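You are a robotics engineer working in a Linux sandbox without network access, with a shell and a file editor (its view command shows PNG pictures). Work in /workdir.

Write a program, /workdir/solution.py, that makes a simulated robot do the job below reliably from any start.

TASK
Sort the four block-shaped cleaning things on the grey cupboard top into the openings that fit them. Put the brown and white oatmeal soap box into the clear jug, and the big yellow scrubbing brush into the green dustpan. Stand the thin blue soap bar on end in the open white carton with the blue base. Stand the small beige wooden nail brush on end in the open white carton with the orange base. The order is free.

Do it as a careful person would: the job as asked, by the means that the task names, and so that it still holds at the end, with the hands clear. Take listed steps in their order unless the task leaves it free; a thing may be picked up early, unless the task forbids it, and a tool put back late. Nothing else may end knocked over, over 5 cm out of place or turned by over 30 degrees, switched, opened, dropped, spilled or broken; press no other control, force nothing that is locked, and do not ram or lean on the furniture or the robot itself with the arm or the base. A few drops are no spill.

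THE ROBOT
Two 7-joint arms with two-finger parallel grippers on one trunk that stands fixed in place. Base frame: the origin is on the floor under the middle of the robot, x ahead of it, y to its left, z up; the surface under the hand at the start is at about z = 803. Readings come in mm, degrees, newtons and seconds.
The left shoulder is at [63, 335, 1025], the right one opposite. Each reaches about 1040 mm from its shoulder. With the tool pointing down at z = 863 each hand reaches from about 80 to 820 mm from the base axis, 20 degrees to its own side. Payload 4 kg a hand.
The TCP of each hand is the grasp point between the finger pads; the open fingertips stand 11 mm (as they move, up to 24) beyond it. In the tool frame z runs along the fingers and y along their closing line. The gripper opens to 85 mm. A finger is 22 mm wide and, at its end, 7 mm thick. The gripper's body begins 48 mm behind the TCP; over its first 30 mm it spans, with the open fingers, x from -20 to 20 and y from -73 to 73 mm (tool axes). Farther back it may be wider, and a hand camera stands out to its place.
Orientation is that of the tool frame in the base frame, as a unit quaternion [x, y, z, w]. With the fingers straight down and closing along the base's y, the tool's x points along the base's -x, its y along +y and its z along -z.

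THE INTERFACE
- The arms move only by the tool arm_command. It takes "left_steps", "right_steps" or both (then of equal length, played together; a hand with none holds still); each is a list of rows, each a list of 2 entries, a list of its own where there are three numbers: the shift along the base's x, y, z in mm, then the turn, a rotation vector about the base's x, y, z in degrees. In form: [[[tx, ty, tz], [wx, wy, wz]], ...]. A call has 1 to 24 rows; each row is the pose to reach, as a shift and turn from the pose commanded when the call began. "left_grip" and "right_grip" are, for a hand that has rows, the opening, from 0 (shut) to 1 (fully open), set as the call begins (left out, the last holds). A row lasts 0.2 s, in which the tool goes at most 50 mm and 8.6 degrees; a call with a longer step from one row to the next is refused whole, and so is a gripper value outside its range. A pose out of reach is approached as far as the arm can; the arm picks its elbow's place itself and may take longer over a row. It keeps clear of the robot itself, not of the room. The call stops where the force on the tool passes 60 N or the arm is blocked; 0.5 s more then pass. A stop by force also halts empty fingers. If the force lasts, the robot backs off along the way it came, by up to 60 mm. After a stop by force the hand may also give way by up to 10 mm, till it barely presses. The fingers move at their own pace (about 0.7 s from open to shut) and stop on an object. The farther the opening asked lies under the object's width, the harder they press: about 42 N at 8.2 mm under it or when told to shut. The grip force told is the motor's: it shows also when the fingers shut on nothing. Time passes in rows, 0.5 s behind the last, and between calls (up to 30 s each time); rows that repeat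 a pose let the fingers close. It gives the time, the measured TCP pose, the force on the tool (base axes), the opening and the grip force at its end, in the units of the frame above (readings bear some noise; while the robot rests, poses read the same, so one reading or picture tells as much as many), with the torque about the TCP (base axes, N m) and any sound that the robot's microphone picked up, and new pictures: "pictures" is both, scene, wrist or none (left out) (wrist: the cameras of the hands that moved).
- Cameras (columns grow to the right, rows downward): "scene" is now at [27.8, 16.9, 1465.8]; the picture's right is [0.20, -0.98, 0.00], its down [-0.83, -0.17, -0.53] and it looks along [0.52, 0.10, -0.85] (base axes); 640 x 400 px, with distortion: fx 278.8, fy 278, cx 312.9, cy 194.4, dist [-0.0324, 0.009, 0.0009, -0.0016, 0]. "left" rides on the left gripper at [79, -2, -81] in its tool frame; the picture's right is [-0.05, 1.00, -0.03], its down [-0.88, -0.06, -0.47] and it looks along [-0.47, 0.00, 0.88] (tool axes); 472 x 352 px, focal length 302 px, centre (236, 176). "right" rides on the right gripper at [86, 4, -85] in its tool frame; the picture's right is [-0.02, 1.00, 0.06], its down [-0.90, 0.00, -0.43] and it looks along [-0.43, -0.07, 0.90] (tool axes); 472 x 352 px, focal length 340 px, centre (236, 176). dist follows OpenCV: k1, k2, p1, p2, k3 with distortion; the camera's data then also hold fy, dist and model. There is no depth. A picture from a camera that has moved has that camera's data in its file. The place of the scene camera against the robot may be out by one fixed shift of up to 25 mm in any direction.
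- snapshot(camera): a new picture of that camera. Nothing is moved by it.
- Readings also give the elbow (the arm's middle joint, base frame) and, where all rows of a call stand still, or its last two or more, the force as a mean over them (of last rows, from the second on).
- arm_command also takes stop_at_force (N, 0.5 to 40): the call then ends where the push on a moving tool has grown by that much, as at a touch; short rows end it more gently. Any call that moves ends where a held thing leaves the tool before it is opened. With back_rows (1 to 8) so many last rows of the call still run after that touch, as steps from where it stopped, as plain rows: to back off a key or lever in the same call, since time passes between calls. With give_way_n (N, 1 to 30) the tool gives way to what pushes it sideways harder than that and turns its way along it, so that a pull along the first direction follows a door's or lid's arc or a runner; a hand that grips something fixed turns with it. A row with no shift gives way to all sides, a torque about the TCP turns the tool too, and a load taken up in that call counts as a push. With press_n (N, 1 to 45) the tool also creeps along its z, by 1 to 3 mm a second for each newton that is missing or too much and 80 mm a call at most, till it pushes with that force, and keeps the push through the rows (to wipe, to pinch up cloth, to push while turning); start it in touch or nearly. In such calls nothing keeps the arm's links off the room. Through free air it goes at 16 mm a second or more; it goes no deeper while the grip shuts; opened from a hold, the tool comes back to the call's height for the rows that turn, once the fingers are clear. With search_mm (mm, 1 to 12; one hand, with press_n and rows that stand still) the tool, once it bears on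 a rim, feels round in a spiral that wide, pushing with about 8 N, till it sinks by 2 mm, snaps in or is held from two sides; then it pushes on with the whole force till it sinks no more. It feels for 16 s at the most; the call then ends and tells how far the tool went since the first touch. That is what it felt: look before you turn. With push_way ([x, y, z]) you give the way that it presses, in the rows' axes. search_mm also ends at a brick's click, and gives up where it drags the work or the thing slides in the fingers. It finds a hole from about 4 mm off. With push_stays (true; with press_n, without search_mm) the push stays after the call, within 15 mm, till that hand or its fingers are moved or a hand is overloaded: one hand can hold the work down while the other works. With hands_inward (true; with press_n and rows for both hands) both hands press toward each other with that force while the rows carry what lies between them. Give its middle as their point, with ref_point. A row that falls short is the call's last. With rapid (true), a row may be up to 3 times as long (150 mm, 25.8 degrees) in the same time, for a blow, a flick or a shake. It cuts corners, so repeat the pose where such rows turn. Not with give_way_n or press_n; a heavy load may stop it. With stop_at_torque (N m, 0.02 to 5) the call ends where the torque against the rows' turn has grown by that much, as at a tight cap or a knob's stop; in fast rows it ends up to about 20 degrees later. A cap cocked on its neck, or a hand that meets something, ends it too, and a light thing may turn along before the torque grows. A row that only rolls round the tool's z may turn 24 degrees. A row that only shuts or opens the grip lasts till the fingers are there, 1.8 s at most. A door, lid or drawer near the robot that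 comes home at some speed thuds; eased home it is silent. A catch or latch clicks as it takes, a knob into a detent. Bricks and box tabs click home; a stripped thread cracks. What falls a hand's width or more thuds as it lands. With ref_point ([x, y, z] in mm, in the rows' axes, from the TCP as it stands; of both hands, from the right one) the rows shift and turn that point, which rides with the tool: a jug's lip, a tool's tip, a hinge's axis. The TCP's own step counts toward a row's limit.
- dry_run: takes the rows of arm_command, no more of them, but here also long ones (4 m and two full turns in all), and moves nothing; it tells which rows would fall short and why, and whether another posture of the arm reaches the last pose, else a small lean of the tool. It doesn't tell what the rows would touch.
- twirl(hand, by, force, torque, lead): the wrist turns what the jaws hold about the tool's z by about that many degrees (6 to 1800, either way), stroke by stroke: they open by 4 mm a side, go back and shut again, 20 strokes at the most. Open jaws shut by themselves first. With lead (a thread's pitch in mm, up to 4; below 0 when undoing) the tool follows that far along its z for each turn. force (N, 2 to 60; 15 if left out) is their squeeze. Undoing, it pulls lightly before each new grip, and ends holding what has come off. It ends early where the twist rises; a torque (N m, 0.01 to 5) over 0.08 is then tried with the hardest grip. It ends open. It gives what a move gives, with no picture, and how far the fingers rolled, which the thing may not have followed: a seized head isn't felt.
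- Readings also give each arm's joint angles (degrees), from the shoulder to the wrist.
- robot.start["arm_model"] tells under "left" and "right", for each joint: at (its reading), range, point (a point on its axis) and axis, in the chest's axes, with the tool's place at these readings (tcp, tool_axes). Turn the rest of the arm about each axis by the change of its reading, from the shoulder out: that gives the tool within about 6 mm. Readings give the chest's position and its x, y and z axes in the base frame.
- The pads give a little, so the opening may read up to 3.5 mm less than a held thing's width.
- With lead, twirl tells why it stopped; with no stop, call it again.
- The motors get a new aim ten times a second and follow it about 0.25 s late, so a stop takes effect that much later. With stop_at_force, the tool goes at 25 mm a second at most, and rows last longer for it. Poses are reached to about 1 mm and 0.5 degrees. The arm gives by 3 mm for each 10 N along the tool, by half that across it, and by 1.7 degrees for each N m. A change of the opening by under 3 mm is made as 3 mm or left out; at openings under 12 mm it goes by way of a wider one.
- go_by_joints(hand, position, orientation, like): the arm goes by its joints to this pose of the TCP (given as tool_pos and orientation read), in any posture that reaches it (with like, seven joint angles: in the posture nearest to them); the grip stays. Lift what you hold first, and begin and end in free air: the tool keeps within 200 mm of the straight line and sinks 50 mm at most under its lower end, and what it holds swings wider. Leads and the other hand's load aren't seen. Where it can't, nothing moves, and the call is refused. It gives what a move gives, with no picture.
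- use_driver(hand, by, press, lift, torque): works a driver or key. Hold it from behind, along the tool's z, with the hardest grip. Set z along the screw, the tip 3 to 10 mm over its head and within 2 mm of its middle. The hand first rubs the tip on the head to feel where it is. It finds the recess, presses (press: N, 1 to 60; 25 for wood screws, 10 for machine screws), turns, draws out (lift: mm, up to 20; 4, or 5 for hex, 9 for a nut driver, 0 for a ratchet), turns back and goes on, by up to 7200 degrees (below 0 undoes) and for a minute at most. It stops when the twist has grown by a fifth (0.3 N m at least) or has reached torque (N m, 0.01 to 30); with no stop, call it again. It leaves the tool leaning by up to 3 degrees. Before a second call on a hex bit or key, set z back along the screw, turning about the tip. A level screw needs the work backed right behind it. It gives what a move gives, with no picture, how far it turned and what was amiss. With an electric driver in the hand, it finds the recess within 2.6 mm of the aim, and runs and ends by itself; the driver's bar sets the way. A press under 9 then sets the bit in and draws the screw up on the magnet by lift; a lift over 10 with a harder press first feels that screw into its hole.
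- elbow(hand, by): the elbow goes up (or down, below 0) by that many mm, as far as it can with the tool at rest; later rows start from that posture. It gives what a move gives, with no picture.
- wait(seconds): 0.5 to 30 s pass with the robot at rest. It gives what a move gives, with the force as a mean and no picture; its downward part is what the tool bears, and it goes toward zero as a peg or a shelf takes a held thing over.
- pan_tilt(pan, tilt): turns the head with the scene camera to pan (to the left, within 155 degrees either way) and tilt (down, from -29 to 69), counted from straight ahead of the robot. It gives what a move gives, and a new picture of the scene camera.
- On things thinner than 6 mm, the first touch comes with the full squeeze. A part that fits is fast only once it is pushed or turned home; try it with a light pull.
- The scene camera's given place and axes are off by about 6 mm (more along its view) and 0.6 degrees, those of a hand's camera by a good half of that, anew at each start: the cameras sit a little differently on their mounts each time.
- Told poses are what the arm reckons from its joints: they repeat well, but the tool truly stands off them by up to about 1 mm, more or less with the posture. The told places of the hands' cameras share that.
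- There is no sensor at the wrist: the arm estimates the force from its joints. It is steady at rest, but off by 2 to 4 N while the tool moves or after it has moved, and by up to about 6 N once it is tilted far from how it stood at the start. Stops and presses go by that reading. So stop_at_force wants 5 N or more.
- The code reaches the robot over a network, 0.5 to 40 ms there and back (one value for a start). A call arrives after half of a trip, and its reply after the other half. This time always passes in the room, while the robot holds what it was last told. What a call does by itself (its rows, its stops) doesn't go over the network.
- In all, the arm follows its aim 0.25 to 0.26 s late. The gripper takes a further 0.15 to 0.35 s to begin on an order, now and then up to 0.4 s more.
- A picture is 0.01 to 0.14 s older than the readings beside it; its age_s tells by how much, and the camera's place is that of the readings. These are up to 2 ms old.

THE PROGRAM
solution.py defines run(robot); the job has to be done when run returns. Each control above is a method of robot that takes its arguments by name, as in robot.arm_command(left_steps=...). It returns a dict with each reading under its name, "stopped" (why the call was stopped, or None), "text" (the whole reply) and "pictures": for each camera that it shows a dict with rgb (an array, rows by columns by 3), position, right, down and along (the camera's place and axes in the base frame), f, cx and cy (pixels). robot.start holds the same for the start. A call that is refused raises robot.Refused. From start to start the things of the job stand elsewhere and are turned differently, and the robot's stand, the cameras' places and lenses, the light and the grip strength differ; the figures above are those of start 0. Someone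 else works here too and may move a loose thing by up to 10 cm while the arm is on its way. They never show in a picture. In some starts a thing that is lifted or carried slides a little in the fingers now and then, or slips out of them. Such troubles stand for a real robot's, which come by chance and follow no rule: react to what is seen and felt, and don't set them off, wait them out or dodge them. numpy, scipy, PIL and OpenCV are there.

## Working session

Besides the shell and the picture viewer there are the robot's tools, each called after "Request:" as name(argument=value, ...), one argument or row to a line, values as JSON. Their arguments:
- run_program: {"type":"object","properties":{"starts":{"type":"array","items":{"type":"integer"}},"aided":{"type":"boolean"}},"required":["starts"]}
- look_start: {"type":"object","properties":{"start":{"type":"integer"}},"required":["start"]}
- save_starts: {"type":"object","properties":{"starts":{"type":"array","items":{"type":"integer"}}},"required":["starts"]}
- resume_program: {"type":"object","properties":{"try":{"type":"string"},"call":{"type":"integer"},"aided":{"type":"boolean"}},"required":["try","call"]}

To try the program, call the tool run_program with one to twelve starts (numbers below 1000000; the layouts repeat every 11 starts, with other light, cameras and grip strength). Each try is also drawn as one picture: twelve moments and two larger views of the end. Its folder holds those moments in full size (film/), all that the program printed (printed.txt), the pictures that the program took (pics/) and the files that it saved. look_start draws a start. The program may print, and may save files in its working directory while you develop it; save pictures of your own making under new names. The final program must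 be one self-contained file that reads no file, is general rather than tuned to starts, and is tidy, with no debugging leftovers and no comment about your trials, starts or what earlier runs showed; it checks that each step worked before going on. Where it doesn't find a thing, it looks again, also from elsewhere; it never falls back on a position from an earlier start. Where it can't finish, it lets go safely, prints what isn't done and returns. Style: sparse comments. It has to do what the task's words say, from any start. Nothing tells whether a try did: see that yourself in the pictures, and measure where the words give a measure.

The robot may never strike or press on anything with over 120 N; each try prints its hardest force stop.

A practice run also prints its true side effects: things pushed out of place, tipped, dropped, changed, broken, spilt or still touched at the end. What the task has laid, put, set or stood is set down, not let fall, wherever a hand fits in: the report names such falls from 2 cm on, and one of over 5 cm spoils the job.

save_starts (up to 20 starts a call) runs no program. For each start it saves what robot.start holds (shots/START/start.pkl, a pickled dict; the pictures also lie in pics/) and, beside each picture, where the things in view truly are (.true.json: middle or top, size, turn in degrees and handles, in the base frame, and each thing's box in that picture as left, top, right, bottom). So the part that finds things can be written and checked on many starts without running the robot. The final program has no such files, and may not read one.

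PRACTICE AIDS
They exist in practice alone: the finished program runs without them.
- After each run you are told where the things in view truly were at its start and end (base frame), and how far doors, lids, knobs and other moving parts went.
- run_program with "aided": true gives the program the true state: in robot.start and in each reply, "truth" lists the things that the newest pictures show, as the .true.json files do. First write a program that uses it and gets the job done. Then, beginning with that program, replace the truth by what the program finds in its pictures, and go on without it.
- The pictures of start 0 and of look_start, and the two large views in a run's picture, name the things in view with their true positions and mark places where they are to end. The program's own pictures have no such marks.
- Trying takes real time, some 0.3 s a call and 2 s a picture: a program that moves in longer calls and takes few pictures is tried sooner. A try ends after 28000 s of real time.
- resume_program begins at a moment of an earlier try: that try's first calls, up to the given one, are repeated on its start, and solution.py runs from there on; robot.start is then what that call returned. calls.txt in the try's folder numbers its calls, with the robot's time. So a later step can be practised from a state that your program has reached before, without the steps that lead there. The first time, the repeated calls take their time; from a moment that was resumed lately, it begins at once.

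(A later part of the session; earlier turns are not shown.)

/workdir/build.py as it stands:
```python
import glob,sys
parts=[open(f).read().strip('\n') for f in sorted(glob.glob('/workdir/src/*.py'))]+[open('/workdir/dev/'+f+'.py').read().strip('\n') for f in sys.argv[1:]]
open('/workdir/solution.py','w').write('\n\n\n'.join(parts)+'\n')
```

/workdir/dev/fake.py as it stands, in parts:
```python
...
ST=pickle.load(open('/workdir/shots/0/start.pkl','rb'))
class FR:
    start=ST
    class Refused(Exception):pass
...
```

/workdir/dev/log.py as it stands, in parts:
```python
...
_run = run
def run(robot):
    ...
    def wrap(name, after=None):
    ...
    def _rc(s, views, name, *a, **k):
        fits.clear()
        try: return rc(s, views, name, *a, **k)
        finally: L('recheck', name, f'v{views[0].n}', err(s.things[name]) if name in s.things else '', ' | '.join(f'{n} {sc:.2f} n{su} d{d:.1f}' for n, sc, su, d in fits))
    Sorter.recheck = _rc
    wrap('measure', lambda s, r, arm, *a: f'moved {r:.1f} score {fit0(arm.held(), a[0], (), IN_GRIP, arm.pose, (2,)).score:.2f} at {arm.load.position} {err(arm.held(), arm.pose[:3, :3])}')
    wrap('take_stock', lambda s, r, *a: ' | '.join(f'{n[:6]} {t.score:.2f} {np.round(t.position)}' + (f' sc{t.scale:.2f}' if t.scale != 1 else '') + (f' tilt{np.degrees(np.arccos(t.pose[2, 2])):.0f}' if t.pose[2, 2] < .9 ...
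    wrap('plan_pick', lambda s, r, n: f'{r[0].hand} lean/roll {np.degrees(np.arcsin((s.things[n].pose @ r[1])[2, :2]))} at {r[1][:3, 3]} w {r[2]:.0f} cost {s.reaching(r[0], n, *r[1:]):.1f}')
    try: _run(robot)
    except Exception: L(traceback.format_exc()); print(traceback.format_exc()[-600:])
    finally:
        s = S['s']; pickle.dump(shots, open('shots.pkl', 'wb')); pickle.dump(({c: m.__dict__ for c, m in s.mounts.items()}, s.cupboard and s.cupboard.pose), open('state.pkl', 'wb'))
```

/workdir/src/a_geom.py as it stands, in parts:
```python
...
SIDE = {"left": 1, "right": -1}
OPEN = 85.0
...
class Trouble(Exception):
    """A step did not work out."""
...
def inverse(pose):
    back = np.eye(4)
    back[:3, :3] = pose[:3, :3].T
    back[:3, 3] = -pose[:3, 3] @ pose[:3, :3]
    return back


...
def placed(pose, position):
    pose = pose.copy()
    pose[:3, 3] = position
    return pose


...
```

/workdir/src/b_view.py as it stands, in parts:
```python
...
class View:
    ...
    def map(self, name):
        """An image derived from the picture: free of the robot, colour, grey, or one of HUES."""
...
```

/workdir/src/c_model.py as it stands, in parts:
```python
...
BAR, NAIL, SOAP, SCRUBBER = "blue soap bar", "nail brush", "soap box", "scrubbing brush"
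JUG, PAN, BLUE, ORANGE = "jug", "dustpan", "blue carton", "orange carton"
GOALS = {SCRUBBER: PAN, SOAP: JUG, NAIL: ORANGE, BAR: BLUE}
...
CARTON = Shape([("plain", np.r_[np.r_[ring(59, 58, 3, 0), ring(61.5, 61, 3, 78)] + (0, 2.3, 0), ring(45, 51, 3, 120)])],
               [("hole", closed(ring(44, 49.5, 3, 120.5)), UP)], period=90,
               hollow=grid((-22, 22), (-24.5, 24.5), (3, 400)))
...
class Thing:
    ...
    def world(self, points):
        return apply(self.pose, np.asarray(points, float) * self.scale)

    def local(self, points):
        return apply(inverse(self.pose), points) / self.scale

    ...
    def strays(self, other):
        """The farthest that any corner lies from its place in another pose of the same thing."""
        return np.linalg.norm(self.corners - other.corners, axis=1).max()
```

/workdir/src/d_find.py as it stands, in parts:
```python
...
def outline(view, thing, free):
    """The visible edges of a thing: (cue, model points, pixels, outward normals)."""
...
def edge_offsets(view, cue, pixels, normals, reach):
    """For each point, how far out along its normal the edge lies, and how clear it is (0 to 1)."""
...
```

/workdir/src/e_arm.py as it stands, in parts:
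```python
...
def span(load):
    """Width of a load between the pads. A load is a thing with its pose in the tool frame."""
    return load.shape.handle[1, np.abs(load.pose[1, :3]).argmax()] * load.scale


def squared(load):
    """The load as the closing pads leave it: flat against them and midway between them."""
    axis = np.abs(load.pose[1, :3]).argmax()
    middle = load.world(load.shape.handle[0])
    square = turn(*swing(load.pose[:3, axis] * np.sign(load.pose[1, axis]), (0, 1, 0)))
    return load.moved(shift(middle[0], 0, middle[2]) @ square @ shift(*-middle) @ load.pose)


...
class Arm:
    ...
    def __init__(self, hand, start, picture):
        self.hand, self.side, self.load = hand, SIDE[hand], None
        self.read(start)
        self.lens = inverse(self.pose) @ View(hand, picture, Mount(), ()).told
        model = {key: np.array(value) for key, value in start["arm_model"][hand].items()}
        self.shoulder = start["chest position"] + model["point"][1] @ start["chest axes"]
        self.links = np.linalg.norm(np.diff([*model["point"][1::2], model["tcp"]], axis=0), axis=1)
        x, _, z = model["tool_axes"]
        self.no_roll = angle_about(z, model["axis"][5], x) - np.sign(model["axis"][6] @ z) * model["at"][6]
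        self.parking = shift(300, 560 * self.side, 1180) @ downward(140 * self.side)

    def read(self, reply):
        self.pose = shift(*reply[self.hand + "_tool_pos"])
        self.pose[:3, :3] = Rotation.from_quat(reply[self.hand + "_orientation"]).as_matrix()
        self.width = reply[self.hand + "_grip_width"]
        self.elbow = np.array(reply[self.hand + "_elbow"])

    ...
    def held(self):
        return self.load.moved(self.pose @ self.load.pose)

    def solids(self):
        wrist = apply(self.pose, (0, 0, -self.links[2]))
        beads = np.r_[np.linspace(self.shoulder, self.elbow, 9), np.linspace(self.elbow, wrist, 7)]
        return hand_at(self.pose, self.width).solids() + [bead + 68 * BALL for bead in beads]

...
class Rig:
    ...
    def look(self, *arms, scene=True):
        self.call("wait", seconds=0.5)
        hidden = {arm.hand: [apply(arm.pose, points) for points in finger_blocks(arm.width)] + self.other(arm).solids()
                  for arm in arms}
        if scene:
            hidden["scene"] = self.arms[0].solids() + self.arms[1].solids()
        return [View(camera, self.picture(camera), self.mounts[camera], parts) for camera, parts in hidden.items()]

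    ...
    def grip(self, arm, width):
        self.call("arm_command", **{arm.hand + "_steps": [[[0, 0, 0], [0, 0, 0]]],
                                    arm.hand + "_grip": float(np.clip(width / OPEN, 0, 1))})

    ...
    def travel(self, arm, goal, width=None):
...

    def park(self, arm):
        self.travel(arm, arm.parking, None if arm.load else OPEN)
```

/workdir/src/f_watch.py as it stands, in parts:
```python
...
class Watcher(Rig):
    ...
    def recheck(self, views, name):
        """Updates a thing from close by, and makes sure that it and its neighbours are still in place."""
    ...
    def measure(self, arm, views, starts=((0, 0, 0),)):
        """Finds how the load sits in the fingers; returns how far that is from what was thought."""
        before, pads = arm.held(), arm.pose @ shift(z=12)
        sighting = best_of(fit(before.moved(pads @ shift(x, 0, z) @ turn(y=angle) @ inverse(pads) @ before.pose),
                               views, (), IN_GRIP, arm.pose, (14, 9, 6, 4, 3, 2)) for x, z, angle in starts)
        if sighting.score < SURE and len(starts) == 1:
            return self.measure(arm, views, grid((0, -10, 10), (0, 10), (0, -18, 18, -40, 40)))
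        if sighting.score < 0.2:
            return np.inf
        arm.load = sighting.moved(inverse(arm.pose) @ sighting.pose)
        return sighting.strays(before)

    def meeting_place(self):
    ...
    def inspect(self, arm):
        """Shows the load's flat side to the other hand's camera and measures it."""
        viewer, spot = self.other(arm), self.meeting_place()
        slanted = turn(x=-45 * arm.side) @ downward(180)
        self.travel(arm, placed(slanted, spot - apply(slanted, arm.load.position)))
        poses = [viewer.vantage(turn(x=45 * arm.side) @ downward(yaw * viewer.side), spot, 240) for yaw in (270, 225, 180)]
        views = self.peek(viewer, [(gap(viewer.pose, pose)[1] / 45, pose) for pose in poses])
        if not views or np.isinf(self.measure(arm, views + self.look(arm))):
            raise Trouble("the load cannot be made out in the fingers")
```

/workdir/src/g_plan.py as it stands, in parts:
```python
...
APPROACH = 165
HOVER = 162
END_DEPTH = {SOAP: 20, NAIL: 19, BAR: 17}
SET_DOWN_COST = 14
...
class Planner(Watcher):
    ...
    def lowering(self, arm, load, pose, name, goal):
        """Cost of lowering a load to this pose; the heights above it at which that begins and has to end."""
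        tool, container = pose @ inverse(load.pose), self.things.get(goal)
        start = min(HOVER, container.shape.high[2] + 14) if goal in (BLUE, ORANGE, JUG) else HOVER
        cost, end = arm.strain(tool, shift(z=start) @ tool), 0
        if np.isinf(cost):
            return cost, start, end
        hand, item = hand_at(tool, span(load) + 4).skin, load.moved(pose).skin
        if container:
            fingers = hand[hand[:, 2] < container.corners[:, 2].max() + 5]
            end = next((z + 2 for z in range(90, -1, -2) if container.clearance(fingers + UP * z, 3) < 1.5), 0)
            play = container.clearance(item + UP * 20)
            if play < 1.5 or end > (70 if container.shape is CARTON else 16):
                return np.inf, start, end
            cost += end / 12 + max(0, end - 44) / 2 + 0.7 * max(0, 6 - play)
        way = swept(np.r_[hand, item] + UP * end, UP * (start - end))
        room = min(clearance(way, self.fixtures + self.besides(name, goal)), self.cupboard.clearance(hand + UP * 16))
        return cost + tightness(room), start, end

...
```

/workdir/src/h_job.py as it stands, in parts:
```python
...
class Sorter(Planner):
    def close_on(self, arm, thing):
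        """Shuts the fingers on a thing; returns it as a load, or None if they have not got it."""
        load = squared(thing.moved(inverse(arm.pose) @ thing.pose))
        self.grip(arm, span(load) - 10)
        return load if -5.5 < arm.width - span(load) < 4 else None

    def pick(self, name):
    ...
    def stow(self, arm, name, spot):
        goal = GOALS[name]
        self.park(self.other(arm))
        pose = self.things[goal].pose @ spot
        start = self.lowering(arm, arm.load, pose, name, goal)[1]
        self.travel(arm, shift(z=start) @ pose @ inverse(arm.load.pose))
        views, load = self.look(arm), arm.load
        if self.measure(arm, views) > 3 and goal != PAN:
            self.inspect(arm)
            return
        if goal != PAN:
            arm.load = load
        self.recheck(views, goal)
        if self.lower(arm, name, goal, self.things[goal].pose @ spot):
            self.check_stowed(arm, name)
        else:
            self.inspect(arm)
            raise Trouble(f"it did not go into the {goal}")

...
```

View /workdir/v/m.png

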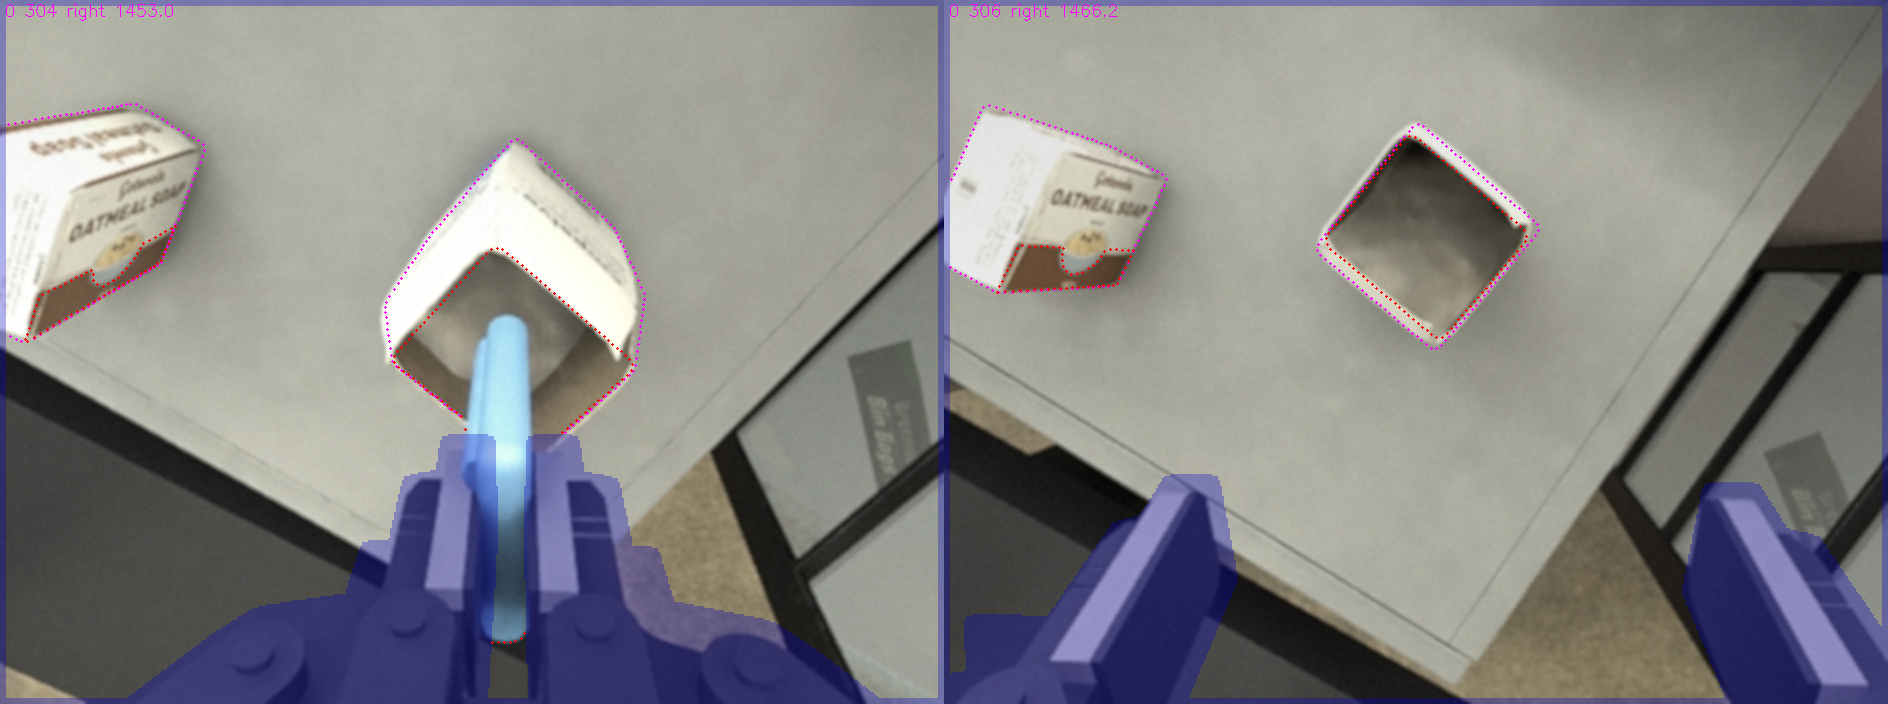

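```bash
cd /workdir && export OMP_NUM_THREADS=1 OPENBLAS_NUM_THREADS=1 && python - <<'E'
import re
def sub(f,a,b):
    s=open(f).read();assert s.count(a)==1,(f,a,s.count(a));open(f,'w').write(s.replace(a,b))
f='src/e_arm.py'
sub(f,'''        self.hand, self.side, self.load = hand, SIDE[hand], None
''','''        self.hand, self.side = hand, SIDE[hand]
        self.load = self.load_view = None
''')
sub(f,'''    def park(self, arm):
        self.travel(arm, arm.parking, None if arm.load else OPEN)''','''    def park(self, arm):
        """Takes a hand out of the way; a load stays above the cupboard."""
        if arm.load:
            self.travel(arm, placed(arm.parking, self.cupboard.world((-50, 290 * arm.side, 310))))
        else:
            self.travel(arm, arm.parking, OPEN)''')
f='src/f_watch.py'
sub(f,'''        arm.load = sighting.moved(inverse(arm.pose) @ sighting.pose)
        return sighting.strays(before)
''','''        arm.load = squared(sighting.moved(inverse(arm.pose) @ sighting.pose))
        return arm.held().strays(before)
''')
sub(f,'''        if not views or np.isinf(self.measure(arm, views + self.look(arm))):
            raise Trouble("the load cannot be made out in the fingers")''','''        own = self.look(arm)
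        moved = self.measure(arm, views + own) if views else np.inf
        if np.isinf(moved):
            raise Trouble("the load cannot be made out in the fingers")
        arm.load_view = own[0]
        return moved''')
f='src/e_arm.py'
sub(f,'''    def solids(self):
        wrist''','''    def has_slid(self, view):
        """Whether the load's ends show elsewhere in this picture by the hand's camera than when it was measured."""
        def ends(view):
            load = self.load.moved(view.told @ inverse(self.lens) @ self.load.pose)
            for cue, _, pixels, normals in itertools.islice(outline(view, load, view.map("free")), 1):
                offsets, clarity = edge_offsets(view, cue, pixels, normals, 12)
                return [np.median(np.r_[offsets[(side * normals[:, 1] > 0.8) & (clarity > 0.3)], 30]) for side in (-1, 1)]
            return 0

        return not self.load_view or np.abs(np.subtract(ends(view), ends(self.load_view))).max() > 5

    def solids(self):
        wrist''')
f='src/g_plan.py'
sub(f,'END_DEPTH = {SOAP: 20,','END_DEPTH = {SOAP: 18,')
sub(f,'''start = min(HOVER, container.shape.high[2] + 14) if goal in (BLUE, ORANGE, JUG) else HOVER''','''start = CARTON.high[2] + 24 if goal in (BLUE, ORANGE) else HOVER''')
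sub(f,'HOVER = 162','HOVER = 166')
f='src/h_job.py'
sub(f,'''        self.grip(arm, span(load) - 10)
        return load if -5.5 < arm.width - span(load) < 4 else None''','''        self.grip(arm, span(load) - 10)
        arm.load_view = None
        return load if -5.5 < arm.width - span(load) < 6 else None''')
sub(f,'''        views, load = self.look(arm), arm.load
        if self.measure(arm, views) > 3 and goal != PAN:
            self.inspect(arm)
            return
        if goal != PAN:
            arm.load = load
        self.recheck(views, goal)
''','''        views = self.look(arm)
        if goal == PAN:
            self.measure(arm, views)
        elif arm.has_slid(views[0]):
            if self.inspect(arm) < 2.5:
                arm.load_view = views[0]
            return
        self.recheck(views, goal)
''')
f='dev/log.py'
sub(f,'''    try: _run(robot)
''','''    def final(s, r, arm, n):
        T = [t for t in shots[-2]['truth'] or [] if t['name'] == n]; g = s.things[GOALS[n]]
        return 'FINAL ' + (f"{g.local(T[0]['centre'])} tilt {T[0]['tilt']}" if T else '')
    wrap('check_stowed', final)
    try: _run(robot)
''')
E
time (python dev/fake.py "range(0,6)" > /tmp/a.txt & python dev/fake.py "range(6,11)" > /tmp/b.txt; wait); cat /tmp/a.txt /tmp/b.txt; python build.py log
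```

```text
Traceback (most recent call last):
  File "/workdir/dev/fake.py", line 40, in <module>
    for k in eval(sys.argv[1]):trial(*pickle.load(open(f'/workdir/dev/layout{k}.pkl','rb')),k)
                               ~~~~~^^^^^^^^^^^^^^^^^^^^^^^^^^^^^^^^^^^^^^^^^^^^^^^^^^^^^^^^^^
  File "/workdir/dev/fake.py", line 34, in trial
    try:f.sort(n)
        ~~~~~~^^^
  File "/workdir/src/h_job.py", line 126, in sort
    self.stow(arm, name, *spot)
    ~~~~~~~~~^^^^^^^^^^^^^^^^^^
  File "/workdir/src/h_job.py", line 89, in stow
    elif arm.has_slid(views[0]):
         ~~~~~~~~~~~~^^^^^^^^^^
  File "/workdir/src/e_arm.py", line 93, in has_slid
    return not self.load_view or np.abs(np.subtract(ends(view), ends(self.load_view))).max() > 5
                                                    ~~~~^^^^^^
  File "/workdir/src/e_arm.py", line 87, in ends
    load = self.load.moved(view.told @ inverse(self.lens) @ self.load.pose)
                           ^^^^^^^^^
AttributeError: 'int' object has no attribute 'told'
Traceback (most recent call last):
  File "/workdir/dev/fake.py", line 40, in <module>
    for k in eval(sys.argv[1]):trial(*pickle.load(open(f'/workdir/dev/layout{k}.pkl','rb')),k)
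                               ~~~~~^^^^^^^^^^^^^^^^^^^^^^^^^^^^^^^^^^^^^^^^^^^^^^^^^^^^^^^^^^
  File "/workdir/dev/fake.py", line 34, in trial
    try:f.sort(n)
        ~~~~~~^^^
  File "/workdir/src/h_job.py", line 126, in sort
    self.stow(arm, name, *spot)
    ~~~~~~~~~^^^^^^^^^^^^^^^^^^
  File "/workdir/src/h_job.py", line 89, in stow
    elif arm.has_slid(views[0]):
         ~~~~~~~~~~~~^^^^^^^^^^
  File "/workdir/src/e_arm.py", line 93, in has_slid
    return not self.load_view or np.abs(np.subtract(ends(view), ends(self.load_view))).max() > 5
                                                    ~~~~^^^^^^
  File "/workdir/src/e_arm.py", line 87, in ends
    load = self.load.moved(view.told @ inverse(self.lens) @ self.load.pose)
                           ^^^^^^^^^
AttributeError: 'int' object has no attribute 'told'

real	0m3.740s
user	0m6.303s
sys	0m0.310s
```

```bash
cd /workdir && export OMP_NUM_THREADS=1 OPENBLAS_NUM_THREADS=1 && sed -i 's/^class FR:/Arm.has_slid=lambda s,v:not s.load_view\nclass FR:/' dev/fake.py && time (python dev/fake.py "range(0,6)" > /tmp/a.txt & python dev/fake.py "range(6,11)" > /tmp/b.txt; wait); cat /tmp/a.txt /tmp/b.txt; python build.py log
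```

```text
0 OK 12s cpu 235s scru:l ln0 rl0 c0.0 (0s) >l ln-0 c0.0 f0; soap:r ln0 rl-9 c0.2 (1s) >l ln0 c0.9 f8; nail:l ln12 rl0 c0.2 (3s) >r ln0 c4.2 f42; blue:l ln0 rl0 c0.1 (2s) >r ln0 c3.5 f40;
1 OK 9s cpu 226s scru:l ln0 rl0 c0.0 (0s) >l ln-0 c0.0 f0; soap:r ln-12 rl0 c0.0 (1s) >l ln-0 c0.7 f8; nail:l ln12 rl0 c0.0 (1s) >r ln-30 c12.0 f46; blue:r ln0 rl0 c0.0 (2s) >l ln0 c3.5 f40;
2 OK 9s cpu 238s scru:l ln0 rl0 c0.0 (0s) >l ln-0 c0.0 f0; soap:l ln0 rl0 c0.0 (1s) >r ln-10 c1.0 f10; nail:r ln12 rl0 c0.2 (2s) >l ln20 c4.2 f42; blue:l ln-24 rl0 c0.0 (3s) >r ln-0 c3.5 f40;
3 OK 8s cpu 233s scru:l ln0 rl0 c0.0 (0s) >l ln-0 c0.0 f0; soap:r ln0 rl0 c0.0 (1s) >l ln-10 c0.8 f10; nail:l ln12 rl0 c0.0 (1s) >r ln-20 c6.3 f44; blue:r ln0 rl0 c0.0 (2s) >l ln-10 c6.7 f44;
4 OK 10s cpu 227s scru:l ln0 rl0 c0.0 (0s) >l ln-0 c0.0 f0; soap:r ln12 rl0 c1.3 (1s) >l ln-0 c0.7 f8; nail:l ln0 rl0 c0.0 (2s) >r ln0 c4.2 f42; blue:r ln-12 rl0 c0.0 (2s) >l ln-0 c3.5 f40;
5 OK 8s cpu 235s scru:l ln0 rl0 c0.0 (0s) >l ln-0 c0.0 f0; soap:l ln0 rl0 c0.0 (1s) >r ln-10 c0.8 f10; nail:l ln0 rl0 c0.0 (1s) >r ln-20 c6.6 f44; blue:r ln-12 rl0 c0.1 (3s) >l ln-10 c4.6 f44;
6 OK 10s cpu 212s scru:l ln0 rl0 c0.0 (0s) >l ln-0 c0.0 f0; soap:l ln0 rl0 c0.0 (1s) >r ln-10 c0.8 f10; nail:r ln0 rl0 c0.0 (2s) >l ln-0 c4.2 f42; blue:l ln0 rl0 c0.6 (2s) >r ln-10 c5.8 f44;
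7 OK 9s cpu 245s scru:l ln0 rl0 c0.0 (0s) >l ln-0 c0.0 f0; soap:l ln0 rl0 c0.0 (1s) >r ln-10 c0.8 f10; nail:l ln0 rl0 c0.0 (2s) >r ln-20 c4.5 f44; blue:l ln0 rl0 c0.0 (2s) >r ln-0 c3.5 f40;
8 OK 11s cpu 236s scru:l ln0 rl0 c0.0 (0s) >l ln-0 c0.0 f0; soap:r ln0 rl0 c0.0 (1s) >l ln-0 c0.7 f8; nail:r ln23 rl-18 c4.0 (4s) >l ln0 c4.2 f42; blue:l ln0 rl0 c0.0 (2s) >r ln-30 c7.5 f46;
9 OK 8s cpu 242s scru:l ln0 rl0 c0.0 (0s) >l ln-0 c0.0 f0; soap:l ln0 rl0 c0.0 (1s) >r ln-10 c6.1 f10; nail:l ln12 rl0 c0.0 (1s) >r ln-20 c9.3 f44; blue:l ln12 rl0 c0.0 (1s) >r ln-30 c6.9 f46;
10 OK 10s cpu 240s scru:l ln0 rl0 c0.0 (0s) >l ln-0 c0.0 f0; soap:r ln0 rl0 c0.0 (0s) >l ln-10 c1.1 f10; nail:r ln-12 rl0 c0.0 (2s) >l ln-0 c4.2 f42; blue:l ln24 rl0 c1.5 (3s) >r ln0 c3.5 f40;
real	0m56.744s
user	1m41.633s
sys	0m1.683s
```

Request:
run_program(
  starts=[0,1,2,3,4,5],
  aided=true,
)

```text
start 0: the program ran to its end; ended at 498 s after 292 calls; force stops 0; side effects: none; picture: runs/008_start0/film.png
truly, at the start (base frame, mm): blue soap bar middle [548.0, -45.0, 808.0], turned -111.0 degrees; light bulb box middle [437.0, -209.0, 862.0], turned -10.0 degrees; nail brush middle [339.0, -255.0, 820.0], turned 125.0 degrees; light bulb box middle [319.0, 70.0, 862.0], turned 16.0 degrees; soap box middle [440.0, 108.0, 820.0], turned 172.0 degrees; measuring jug middle [569.0, 118.0, 876.0], turned 69.0 degrees; scrubbing brush middle [361.0, 220.0, 845.0], turned 175.0 degrees; dustpan middle [509.0, 374.0, 835.0], turned 173.0 degrees
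truly, at the end (base frame, mm): light bulb box middle [437.0, -209.0, 862.0], turned -11.0 degrees; nail brush middle [319.0, 77.0, 854.0], turned -74.0 degrees; light bulb box middle [319.0, 70.0, 862.0], turned 16.0 degrees; soap box middle [563.0, 105.0, 853.0], turned -104.0 degrees; measuring jug middle [569.0, 118.0, 876.0], turned 69.0 degrees; scrubbing brush middle [469.0, 380.0, 849.0], turned -97.0 degrees; dustpan middle [509.0, 374.0, 835.0], turned 173.0 degrees
truly, parts that move: left cupboard door turns from 0 (shut) to 108 (open) degrees: 0 at the start, 0 to 0 on the way, 0 at the end; right cupboard door turns from 0 (shut) to 108 (open) degrees: 0 at the start, 0 to 0 on the way, 0 at the end
scrubbing brush: the hand stopped 19 mm short of it
The scrubbing brush is in the dustpan.
The soap box is in the jug.
The nail brush is in the orange carton.
The blue soap bar is in the blue carton.

start 1: the program ran to its end; ended at 616 s after 368 calls; force stops 0; side effects: none; picture: runs/008_start1/film.png
truly, at the start (base frame, mm): blue soap bar middle [334.0, -57.0, 796.0], turned 30.0 degrees; light bulb box middle [339.0, -191.0, 850.0], turned -89.0 degrees; nail brush middle [528.0, -186.0, 808.0], turned 123.0 degrees; light bulb box middle [642.0, -205.0, 850.0], turned 13.0 degrees; soap box middle [506.0, -72.0, 808.0], turned 94.0 degrees; measuring jug middle [510.0, 51.0, 864.0], turned -171.0 degrees; scrubbing brush middle [358.0, 62.0, 833.0], turned 116.0 degrees; dustpan middle [505.0, 312.0, 823.0], turned 176.0 degrees
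truly, at the end (base frame, mm): light bulb box middle [338.0, -191.0, 850.0], turned -89.0 degrees; nail brush middle [644.0, -202.0, 842.0], turned 102.0 degrees; light bulb box middle [642.0, -205.0, 850.0], turned 13.0 degrees; soap box middle [529.0, 55.0, 841.0], turned -176.0 degrees; measuring jug middle [514.0, 52.0, 864.0], turned -172.0 degrees; scrubbing brush middle [465.0, 314.0, 837.0], turned -95.0 degrees; dustpan middle [505.0, 312.0, 823.0], turned 176.0 degrees
truly, parts that move: right cupboard door turns from 0 (shut) to 108 (open) degrees: 0 at the start, 0 to 0 on the way, 0 at the end
scrubbing brush: the left hand has lost what it held
The scrubbing brush is in the dustpan.
The soap box is in the jug.
The nail brush is in the orange carton.
The blue soap bar is in the blue carton.

start 2: the program ran to its end; ended at 490 s after 288 calls; force stops 0; side effects: none; picture: runs/008_start2/film.png
truly, at the start (base frame, mm): blue soap bar middle [613.0, -241.0, 808.0], turned -19.0 degrees; light bulb box middle [379.0, -30.0, 863.0], turned 97.0 degrees; nail brush middle [426.0, -271.0, 821.0], turned -50.0 degrees; light bulb box middle [337.0, -268.0, 863.0], turned 2.0 degrees; soap box middle [399.0, -150.0, 821.0], turned -77.0 degrees; measuring jug middle [570.0, -11.0, 876.0], turned 154.0 degrees; scrubbing brush middle [366.0, 141.0, 846.0], turned 175.0 degrees; dustpan middle [520.0, 278.0, 835.0], turned 168.0 degrees
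truly, at the end (base frame, mm): light bulb box middle [378.0, -30.0, 863.0], turned 92.0 degrees; nail brush middle [338.0, -261.0, 854.0], turned -88.0 degrees; light bulb box middle [337.0, -268.0, 863.0], turned 2.0 degrees; soap box middle [555.0, -17.0, 854.0], turned -57.0 degrees; measuring jug middle [539.0, -11.0, 876.0], turned 147.0 degrees; scrubbing brush middle [480.0, 285.0, 849.0], turned -102.0 degrees; dustpan middle [520.0, 278.0, 835.0], turned 168.0 degrees
truly, parts that move: right cupboard door turns from 0 (shut) to 108 (open) degrees: 0 at the start, 0 to 0 on the way, 0 at the end
soap box: the jug does not show where it was
The scrubbing brush is in the dustpan.
The soap box is in the jug.
The nail brush is in the orange carton.
The blue soap bar is in the blue carton.

start 3: the program ran to its end; ended at 2591 s after 1664 calls; force stops 0; side effects: none; picture: runs/008_start3/film.png
truly, at the start (base frame, mm): blue soap bar middle [530.0, -299.0, 810.0], turned -111.0 degrees; light bulb box middle [576.0, -148.0, 865.0], turned 63.0 degrees; nail brush middle [439.0, -214.0, 823.0], turned -87.0 degrees; light bulb box middle [615.0, -64.0, 865.0], turned -37.0 degrees; soap box middle [356.0, 18.0, 823.0], turned 162.0 degrees; measuring jug middle [582.0, 93.0, 878.0], turned 109.0 degrees; scrubbing brush middle [381.0, 174.0, 848.0], turned -172.0 degrees; dustpan middle [516.0, 344.0, 838.0], turned -176.0 degrees
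truly, at the end (base frame, mm): blue soap bar middle [530.0, -299.0, 810.0], turned -111.0 degrees; light bulb box middle [576.0, -148.0, 865.0], turned 63.0 degrees; nail brush middle [439.0, -214.0, 823.0], turned -87.0 degrees; light bulb box middle [615.0, -64.0, 865.0], turned -37.0 degrees; soap box middle [444.0, 256.0, 856.0], turned 4.0 degrees; measuring jug middle [582.0, 93.0, 878.0], turned 109.0 degrees; scrubbing brush middle [511.0, 360.0, 851.0], turned -64.0 degrees; dustpan middle [516.0, 344.0, 838.0], turned -176.0 degrees
truly, parts that move: right cupboard door turns from 0 (shut) to 108 (open) degrees: 0 at the start, 0 to 0 on the way, 0 at the end; left cupboard door turns from 0 (shut) to 108 (open) degrees: 0 at the start, 0 to 0 on the way, 0 at the end
scrubbing brush: the fingers closed to 15 mm, which is not its width
scrubbing brush: the left hand has lost what it held
soap box: the blue carton does not show where it was
soap box: the blue carton does not show where it was
soap box: the left hand has lost what it held
soap box: there is no room for the fingers around it
nail brush: the orange carton does not show where it was
nail brush: the orange carton does not show where it was
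nail brush: the orange carton does not show where it was
nail brush: the orange carton does not show where it was
blue soap bar: the orange carton does not show where it was
blue soap bar: the orange carton does not show where it was
blue soap bar: the orange carton does not show where it was
blue soap bar: the orange carton does not show where it was
soap box: there is no room for the fingers around it
soap box: there is no room for the fingers around it
soap box: there is no room for the fingers around it
soap box: there is no room for the fingers around it
nail brush: the orange carton does not show where it was
nail brush: the orange carton does not show where it was
nail brush: the orange carton does not show where it was
nail brush: the orange carton does not show where it was
blue soap bar: the orange carton does not show where it was
blue soap bar: the orange carton does not show where it was
blue soap bar: the orange carton does not show where it was
blue soap bar: the orange carton does not show where it was
soap box: there is no room for the fingers around it
soap box: there is no room for the fingers around it
soap box: there is no room for the fingers around it
soap box: there is no room for the fingers around it
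nail brush: the orange carton does not show where it was
nail brush: the orange carton does not show where it was
nail brush: the orange carton does not show where it was
nail brush: the orange carton does not show where it was
blue soap bar: the orange carton does not show where it was
blue soap bar: the orange carton does not show where it was
blue soap bar: the orange carton does not show where it was
blue soap bar: the orange carton does not show where it was
The scrubbing brush is in the dustpan.
NOT DONE: the soap box is not in the jug.
NOT DONE: the nail brush is not in the orange carton.
NOT DONE: the blue soap bar is not in the blue carton.

start 4: the program ran to its end; ended at 1076 s after 589 calls; force stops 0; side effects: bulb box was pushed out of place; bulb box is still touched; picture: runs/008_start4/film.png
truly, at the start (base frame, mm): blue soap bar middle [630.0, -335.0, 810.0], turned 34.0 degrees; light bulb box middle [497.0, -122.0, 864.0], turned -33.0 degrees; nail brush middle [353.0, -30.0, 822.0], turned -90.0 degrees; light bulb box middle [366.0, -267.0, 864.0], turned -89.0 degrees; soap box middle [458.0, -8.0, 822.0], turned 93.0 degrees; measuring jug middle [580.0, 50.0, 878.0], turned 82.0 degrees; scrubbing brush middle [394.0, 127.0, 847.0], turned -169.0 degrees; dustpan middle [536.0, 288.0, 837.0], turned -180.0 degrees
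truly, at the end (base frame, mm): light bulb box middle [297.0, -563.0, 1127.0], turned 130.0 degrees; nail brush middle [372.0, -269.0, 855.0], turned 0.0 degrees; light bulb box middle [366.0, -267.0, 864.0], turned -90.0 degrees; soap box middle [582.0, 37.0, 855.0], turned 77.0 degrees; measuring jug middle [586.0, 52.0, 878.0], turned 81.0 degrees; scrubbing brush middle [495.0, 288.0, 851.0], turned -90.0 degrees; dustpan middle [536.0, 288.0, 837.0], turned -180.0 degrees
truly, parts that move: right cupboard door turns from 0 (shut) to 108 (open) degrees: 0 at the start, 0 to 0 on the way, 0 at the end
soap box: the blue carton does not show where it was
blue soap bar: it did not go into the blue carton
blue soap bar: the blue carton does not show where it was
The scrubbing brush is in the dustpan.
The soap box is in the jug.
The nail brush is in the orange carton.
The blue soap bar is in the blue carton.

start 5: the program ran to its end; ended at 661 s after 386 calls; force stops 0; side effects: none; picture: runs/008_start5/film.png
truly, at the start (base frame, mm): blue soap bar middle [413.0, -257.0, 805.0], turned -128.0 degrees; light bulb box middle [486.0, -173.0, 860.0], turned -158.0 degrees; nail brush middle [350.0, 14.0, 818.0], turned 70.0 degrees; light bulb box middle [621.0, -215.0, 860.0], turned 6.0 degrees; soap box middle [451.0, -9.0, 818.0], turned 37.0 degrees; measuring jug middle [577.0, 64.0, 873.0], turned 90.0 degrees; scrubbing brush middle [354.0, 108.0, 843.0], turned -169.0 degrees; dustpan middle [476.0, 289.0, 832.0], turned -176.0 degrees
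truly, at the end (base frame, mm): light bulb box middle [487.0, -172.0, 860.0], turned -157.0 degrees; nail brush middle [622.0, -210.0, 851.0], turned -99.0 degrees; light bulb box middle [620.0, -214.0, 860.0], turned 6.0 degrees; soap box middle [578.0, 50.0, 851.0], turned 75.0 degrees; measuring jug middle [576.0, 66.0, 873.0], turned 89.0 degrees; scrubbing brush middle [434.0, 286.0, 846.0], turned -86.0 degrees; dustpan middle [476.0, 290.0, 832.0], turned -175.0 degrees
truly, parts that move: right cupboard door turns from 0 (shut) to 108 (open) degrees: 0 at the start, 0 to 0 on the way, 0 at the end; left cupboard door turns from 0 (shut) to 108 (open) degrees: 0 at the start, 0 to 0 on the way, 0 at the end
soap box: the right hand finds no clear way
survey: the left hand has lost what it held
nail brush: the left hand has lost what it held
The scrubbing brush is in the dustpan.
The soap box is in the jug.
The nail brush is in the orange carton.
The blue soap bar is in the blue carton.
```

```bash
cd /workdir && grep -h FINAL runs/008_start*/log.txt | cut -c1-100 | sort -k4,5 -s; echo; W=160 ./lg 008_start0 80 100 a; echo; W=200 ./lg 008_start1 60 230 | grep -v take_stock
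```

```text
 445.9 check_stowed right blue soap bar FINAL [-0.1  0.8 30.9] tilt 90
 558.6 check_stowed left blue soap bar FINAL [ 7.6 -6.7 31.4] tilt 90
 438.1 check_stowed right blue soap bar FINAL [ 0.5 -0.4 32.1] tilt 90
 603.6 check_stowed left blue soap bar FINAL [-2.2  1.1 33.3] tilt 90
 362.8 check_stowed right nail brush FINAL [ 7.7 -0.9 49.9] tilt 84
 487.9 check_stowed right nail brush FINAL [ 1.2 -0.7 50.4] tilt 90
 355.9 check_stowed left nail brush FINAL [ 6.6  1.3 50.1] tilt 84
 341.6 check_stowed right nail brush FINAL [ 5.5 -1.  49.9] tilt 83
 529.1 check_stowed right nail brush FINAL [ 2.9 -0.6 51.3] tilt 90
 194.6 check_stowed left scrubbing brush FINAL [40.6 -1.1 44.9] tilt 0
 201.0 check_stowed left scrubbing brush FINAL [42.1 -0.5 45.4] tilt 0
 122.9 check_stowed left scrubbing brush FINAL [41.3  1.9 45.1] tilt 0
 276.1 check_stowed left scrubbing brush FINAL [41.1 -1.6 45.7] tilt 0
 121.9 check_stowed left scrubbing brush FINAL [41.3 -0.1 45.9] tilt 0
 119.5 check_stowed left scrubbing brush FINAL [42.4  1.4 46.3] tilt 0
 283.8 check_stowed left soap box FINAL [ 0.   0.6 48.9] tilt 90
 287.9 check_stowed left soap box FINAL [ 0.4  0.1 49.4] tilt 90
 271.2 check_stowed left soap box FINAL [-1.2  0.7 49.9] tilt 90
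 367.6 check_stowed right soap box FINAL [-1.4 -1.5 51.3] tilt 90

 82.0 . arm_c l 14 {} [ 365. 220. 1055.] w 43.6 F [0. 0. 0.] q [ 16 3 -4 102 0 75 -16] 
 83.0 recheck scrubbing brush v12 err[0.4 0.6 1.1] tilt 0/0 scrubb 0.77 n176 d1.1 | dustpa 0.73 n291 d0.7 | blue c 0.60 n264 d1.9 | soap b 0.56 n159 d1.2 | jug 
 88.3 . arm_c l 23 {'saf': 8} [366. 220. 949.] w 43.6 F [ 0. -1. 1.] q [ 16 10 -5 116 1 55 -16] 
 89.4 recheck scrubbing brush v14 err[0.5 0.8 1.1] tilt 0/0 scrubb 0.81 n185 d0.4 | dustpa 0.62 n231 d1.5 | blue c 0.63 n134 d1.2 | soap b 0.51 n185 d1.0 | jug 
 92.4 . arm_c l 14 {'saf': 8} [367. 221. 908.] w 43.6 F [1. 0. 1.] q [ 13 14 -8 120 2 46 -17] STOP stopped in row 11 (left hand): touch
 95.7 . arm_c l 14 {} [ 366. 221. 1054.] w 43.6 F [ 1. 0. -0.] q [ 12 3 -8 102 0 75 -15] 
 95.7 TROUBLE in pick scrubbing brush the hand stopped 19 mm short of it
 95.7 survey 
 99.0 . arm_c l 14 {} [ 300. 560. 1180.] w 43.6 F [ 1. -0. 0.] q [-17 2 29 80 -1 98 86] 

 60.4 pick scrubbing brush
 60.4 plan_pick scrubbing brush left lean/roll [-0.4 -3.6] at [-5. 0. 43.1] w 44 cost 0.0
 84.2 recheck scrubbing brush v12 err[-0.1 -0.7 -0.1] tilt 0/4 scrubb 0.79 n200 d1.5 | blue c 0.70 n88 d0.6 | blue s 0.80 n82 d0.3 | soap b 0.66 n76 d1.3 | jug 0.67 n175 d1.4
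 90.4 recheck scrubbing brush v14 err[-0.2 -0.1 -0.1] tilt 0/4 scrubb 0.77 n197 d0.7 | blue c 0.70 n88 d0.6 | blue s 0.83 n97 d0.5 | soap b 0.61 n36 d3.9 | jug 0.49 n70 d2.9
 96.8 TROUBLE in pick scrubbing brush the left hand has lost what it held
 96.8 survey 
 154.2 pick scrubbing brush
 154.2 plan_pick scrubbing brush left lean/roll [-0.1 -3. ] at [-5. 0. 43.1] w 44 cost 0.0
 163.0 recheck scrubbing brush v27 err[ 0.9 -0.9 1. ] tilt 0/3 scrubb 0.82 n200 d1.6 | blue s 0.76 n109 d0.6 | soap b 0.66 n76 d1.1 | jug 0.57 n181 d3.1
 169.1 recheck scrubbing brush v29 err[ 0.5 -0.3 1. ] tilt 0/3 scrubb 0.79 n195 d0.9 | blue s 0.84 n109 d0.6 | soap b 0.69 n67 d2.0 | jug 0.41 n69 d2.2
 177.3 stow left scrubbing brush 
 183.0 measure left v31-32 moved 4.1 score 0.46 at [-5.7 0. 46.5] err[-1.3 -0.5 -0.7] tilt 1/1
 183.0 recheck dustpan v31 err[ 1.8 -1.9 0.6] tilt 0/0 dustpa 0.64 n548 d1.5 | jug 0.67 n165 d1.1
 183.0 lower left scrubbing brush dustpan 
 201.0 recheck dustpan v33 err[ 1.9 -1.8 0.6] tilt 0/0 dustpa 0.65 n582 d0.5 | jug 0.60 n192 d2.3
 201.0 recheck scrubbing brush v33 err[ 0.2 -1.2 0.6] tilt 0/0 scrubb 0.80 n205 d0.9 | dustpa 0.65 n582 d0.0
 201.0 check_stowed left scrubbing brush FINAL [42.1 -0.5 45.4] tilt 0
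 201.0 pick soap box
 201.0 plan_pick soap box right lean/roll [-12. 0.] at [-1.3 0. 11. ] w 80 cost 0.0
 213.3 recheck soap box v35 err[-0. 0.7 0.6] tilt 0/0 soap b 0.54 n283 d0.8 | blue c 0.74 n95 d1.6 | blue c 0.59 n27 d4.7 | blue s 0.82 n98 d0.4 | nail b 0.83 n60 d2.1 | jug 0.65 n513 d1.9
 219.7 recheck soap box v37 err[-0.6 0.3 0.6] tilt 0/0 soap b 0.46 n335 d1.4 | blue c 0.74 n88 d0.8 | blue c 0.17 n2 d8.6 | blue s 0.77 n78 d0.9 | nail b 0.81 n46 d1.8 | jug 0.59 n294 d1.9
 227.7 hand_over right 
```

```bash
cd /workdir && W=170 ./lg 008_start4 | grep -v take_stock | awk '$1>120' | head -60
```

```text
 121.9 recheck dustpan v18 err[0.3 0.2 0.1] tilt 0/0 dustpa 0.69 n521 d2.5 | jug 0.50 n201 d3.0
 121.9 recheck scrubbing brush v18 err[-0.3 0.2 0.1] tilt 0/0 scrubb 0.85 n190 d0.6 | dustpa 0.69 n521 d0.0
 121.9 check_stowed left scrubbing brush FINAL [41.3 -0.1 45.9] tilt 0
 121.9 pick soap box
 121.9 plan_pick soap box right lean/roll [12. 0.] at [-1.3 0. 11. ] w 71 cost 1.3
 134.8 recheck soap box v20 err[0. 0.2 0.1] tilt 0/0 soap b 0.58 n291 d0.3 | blue c 0.08 n215 d8.4
 135.8 TROUBLE in pick soap box the blue carton does not show where it was
 135.8 survey 
 190.5 pick soap box
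 190.5 plan_pick soap box right lean/roll [-12. 0.] at [-11.3 0. 11. ] w 80 cost 0.3
 199.6 recheck soap box v33 err[-0.2 0.4 0.1] tilt 0/0 soap b 0.57 n272 d0.1 | nail b 0.87 n137 d0.4 | jug 0.57 n336 d3.3 | blue c 0.55 n31 d4.6
 206.0 recheck soap box v35 err[-0.3 -0. 0.1] tilt 0/0 soap b 0.53 n320 d0.8 | nail b 0.83 n147 d0.4 | jug 0.36 n180 d3.3 | blue c 0.39 n9 d8.1
 214.3 hand_over right 
 223.5 measure right v37-39 moved 3.9 score 0.45 at [-9.9 0. 15.1] err[-1.1 -0.1 2.5] tilt 40/41
 233.2 inspect left
 238.7 measure left v40-42 moved 4.3 score 0.54 at [-0.6 0. 55.5] err[-1. 0.2 0.3] tilt 45/45
 238.7 stow left soap box 
 251.4 recheck jug v43 err[ 0.2 -0.2 -0.4] tilt 0/0 jug 0.63 n431 d1.2 | dustpa 0.70 n272 d2.7 | nail b 0.80 n32 d0.5 | blue c 0.67 n92 d1.1
 251.4 lower left soap box jug 
 271.2 recheck jug v45 err[-0.1 -0. -0.4] tilt 0/0 jug 0.60 n533 d1.4 | dustpa 0.64 n305 d2.6 | nail b 0.87 n63 d0.4 | blue c 0.62 n58 d2.1
 271.2 recheck soap box v45 err[1.1 1.3 0.1] tilt 90/90 soap b 0.51 n113 d2.1 | nail b 0.87 n63 d0.4 | jug 0.60 n533 d0.0 | blue c 0.62 n58 d2.1
 271.2 check_stowed left soap box FINAL [-1.2 0.7 49.9] tilt 90
 271.2 pick nail brush
 271.2 plan_pick nail brush left lean/roll [0. 0.] at [ 0. 0. 15.7] w 54 cost 0.0
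 280.3 recheck nail brush v47 err[ 0.9 -0.5 0.1] tilt 0/0 nail b 0.87 n137 d1.1 | blue c 0.74 n139 d3.2 | jug 0.37 n7 d1.8 | blue c 0.63 n85 d1.7
 286.6 recheck nail brush v49 err[ 0.6 -0.9 0.1] tilt 0/0 nail b 0.88 n172 d0.4 | blue c 0.71 n71 d3.3 | jug 0.00 n0.0 d0.0 | blue c 0.54 n18 d7.1
 294.8 hand_over left 
 304.7 measure left v51-53 moved 0.9 score 0.51 at [-0.5 0. 16. ] err[-1.7 0.1 0.1] tilt 45/44
 314.0 inspect right
 318.4 measure right v54-56 moved 2.1 score 0.59 at [ 0.5 0. 53.3] err[ 1. -0.5 -1.3] tilt 45/44
 318.4 stow right nail brush 
 328.0 recheck orange carton v57 err[-0.1 1. 0.1] tilt 0/0 blue c 0.66 n176 d1.1 | blue c 0.65 n72 d1.9
 328.0 lower right nail brush orange carton 
 341.6 recheck orange carton v59 err[0.4 1.2 0.1] tilt 0/0 blue c 0.62 n258 d1.0 | blue c 0.65 n100 d0.4
 341.6 check_stowed right nail brush FINAL [ 5.5 -1. 49.9] tilt 83
 341.6 pick blue soap bar
 341.6 plan_pick blue soap bar right lean/roll [-12. 0.] at [-4.3 0. 20.4] w 61 cost 0.0
 353.6 recheck blue soap bar v61 err[ 0.9 0.6 -0.4] tilt 0/0 blue s 0.83 n93 d1.2 | blue c 0.56 n121 d0.9
 359.7 recheck blue soap bar v63 err[ 0.8 0.4 -0.4] tilt 0/0 blue s 0.83 n119 d0.3 | blue c 0.61 n58 d2.1
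 368.0 hand_over right 
 378.8 measure right v65-67 moved 4.9 score 0.65 at [ 2.4 0. 22.4] err[ 1.1 -0.4 -1.1] tilt 37/35
 388.0 inspect left
 393.6 measure left v68-70 moved 0.8 score 0.65 at [ 4.4 0. 34.8] err[-0.1 0.2 0.6] tilt 45/45
 393.6 stow left blue soap bar 
 403.1 inspect left
 413.0 measure left v73-75 moved 2.5 score 0.64 at [ 5.8 0. 36.2] err[ 0.1 0.5 -0.5] tilt 45/45
 413.0 stow left blue soap bar 
 424.7 recheck blue carton v76 err[0.7 0.9 0.1] tilt 0/0 blue c 0.64 n266 d0.9 | blue c 0.70 n71 d3.6 | jug 0.58 n249 d3.2
 424.7 lower left blue soap bar blue carton 
 429.0 inspect left
 441.5 measure left v78-80 moved 1.5 score 0.63 at [ 5.1 0. 36.1] err[-0.1 0.3 -0.8] tilt 45/45
 441.5 TROUBLE in stow left blue soap bar it did not go into the blue carton
 441.5 survey 
 496.9 stow left blue soap bar 
 506.8 inspect left
 516.9 measure left v94-96 moved 11.7 score 0.62 at [ 4.9 0. 45.6] err[ 0.7 -0.2 -0.1] tilt 45/45
 516.9 hand_over left 
 534.8 measure left v97-99 moved 7.6 score 0.47 at [ 6.6 0. 45.5] err[ 1.6 -0.3 -1.2] tilt 75/75
 544.6 inspect right
 554.9 measure right v100-102 moved 7.8 score 0.64 at [-3.9 0. 36.5] err[-0.3 0.1 -0.1] tilt 45/45
```

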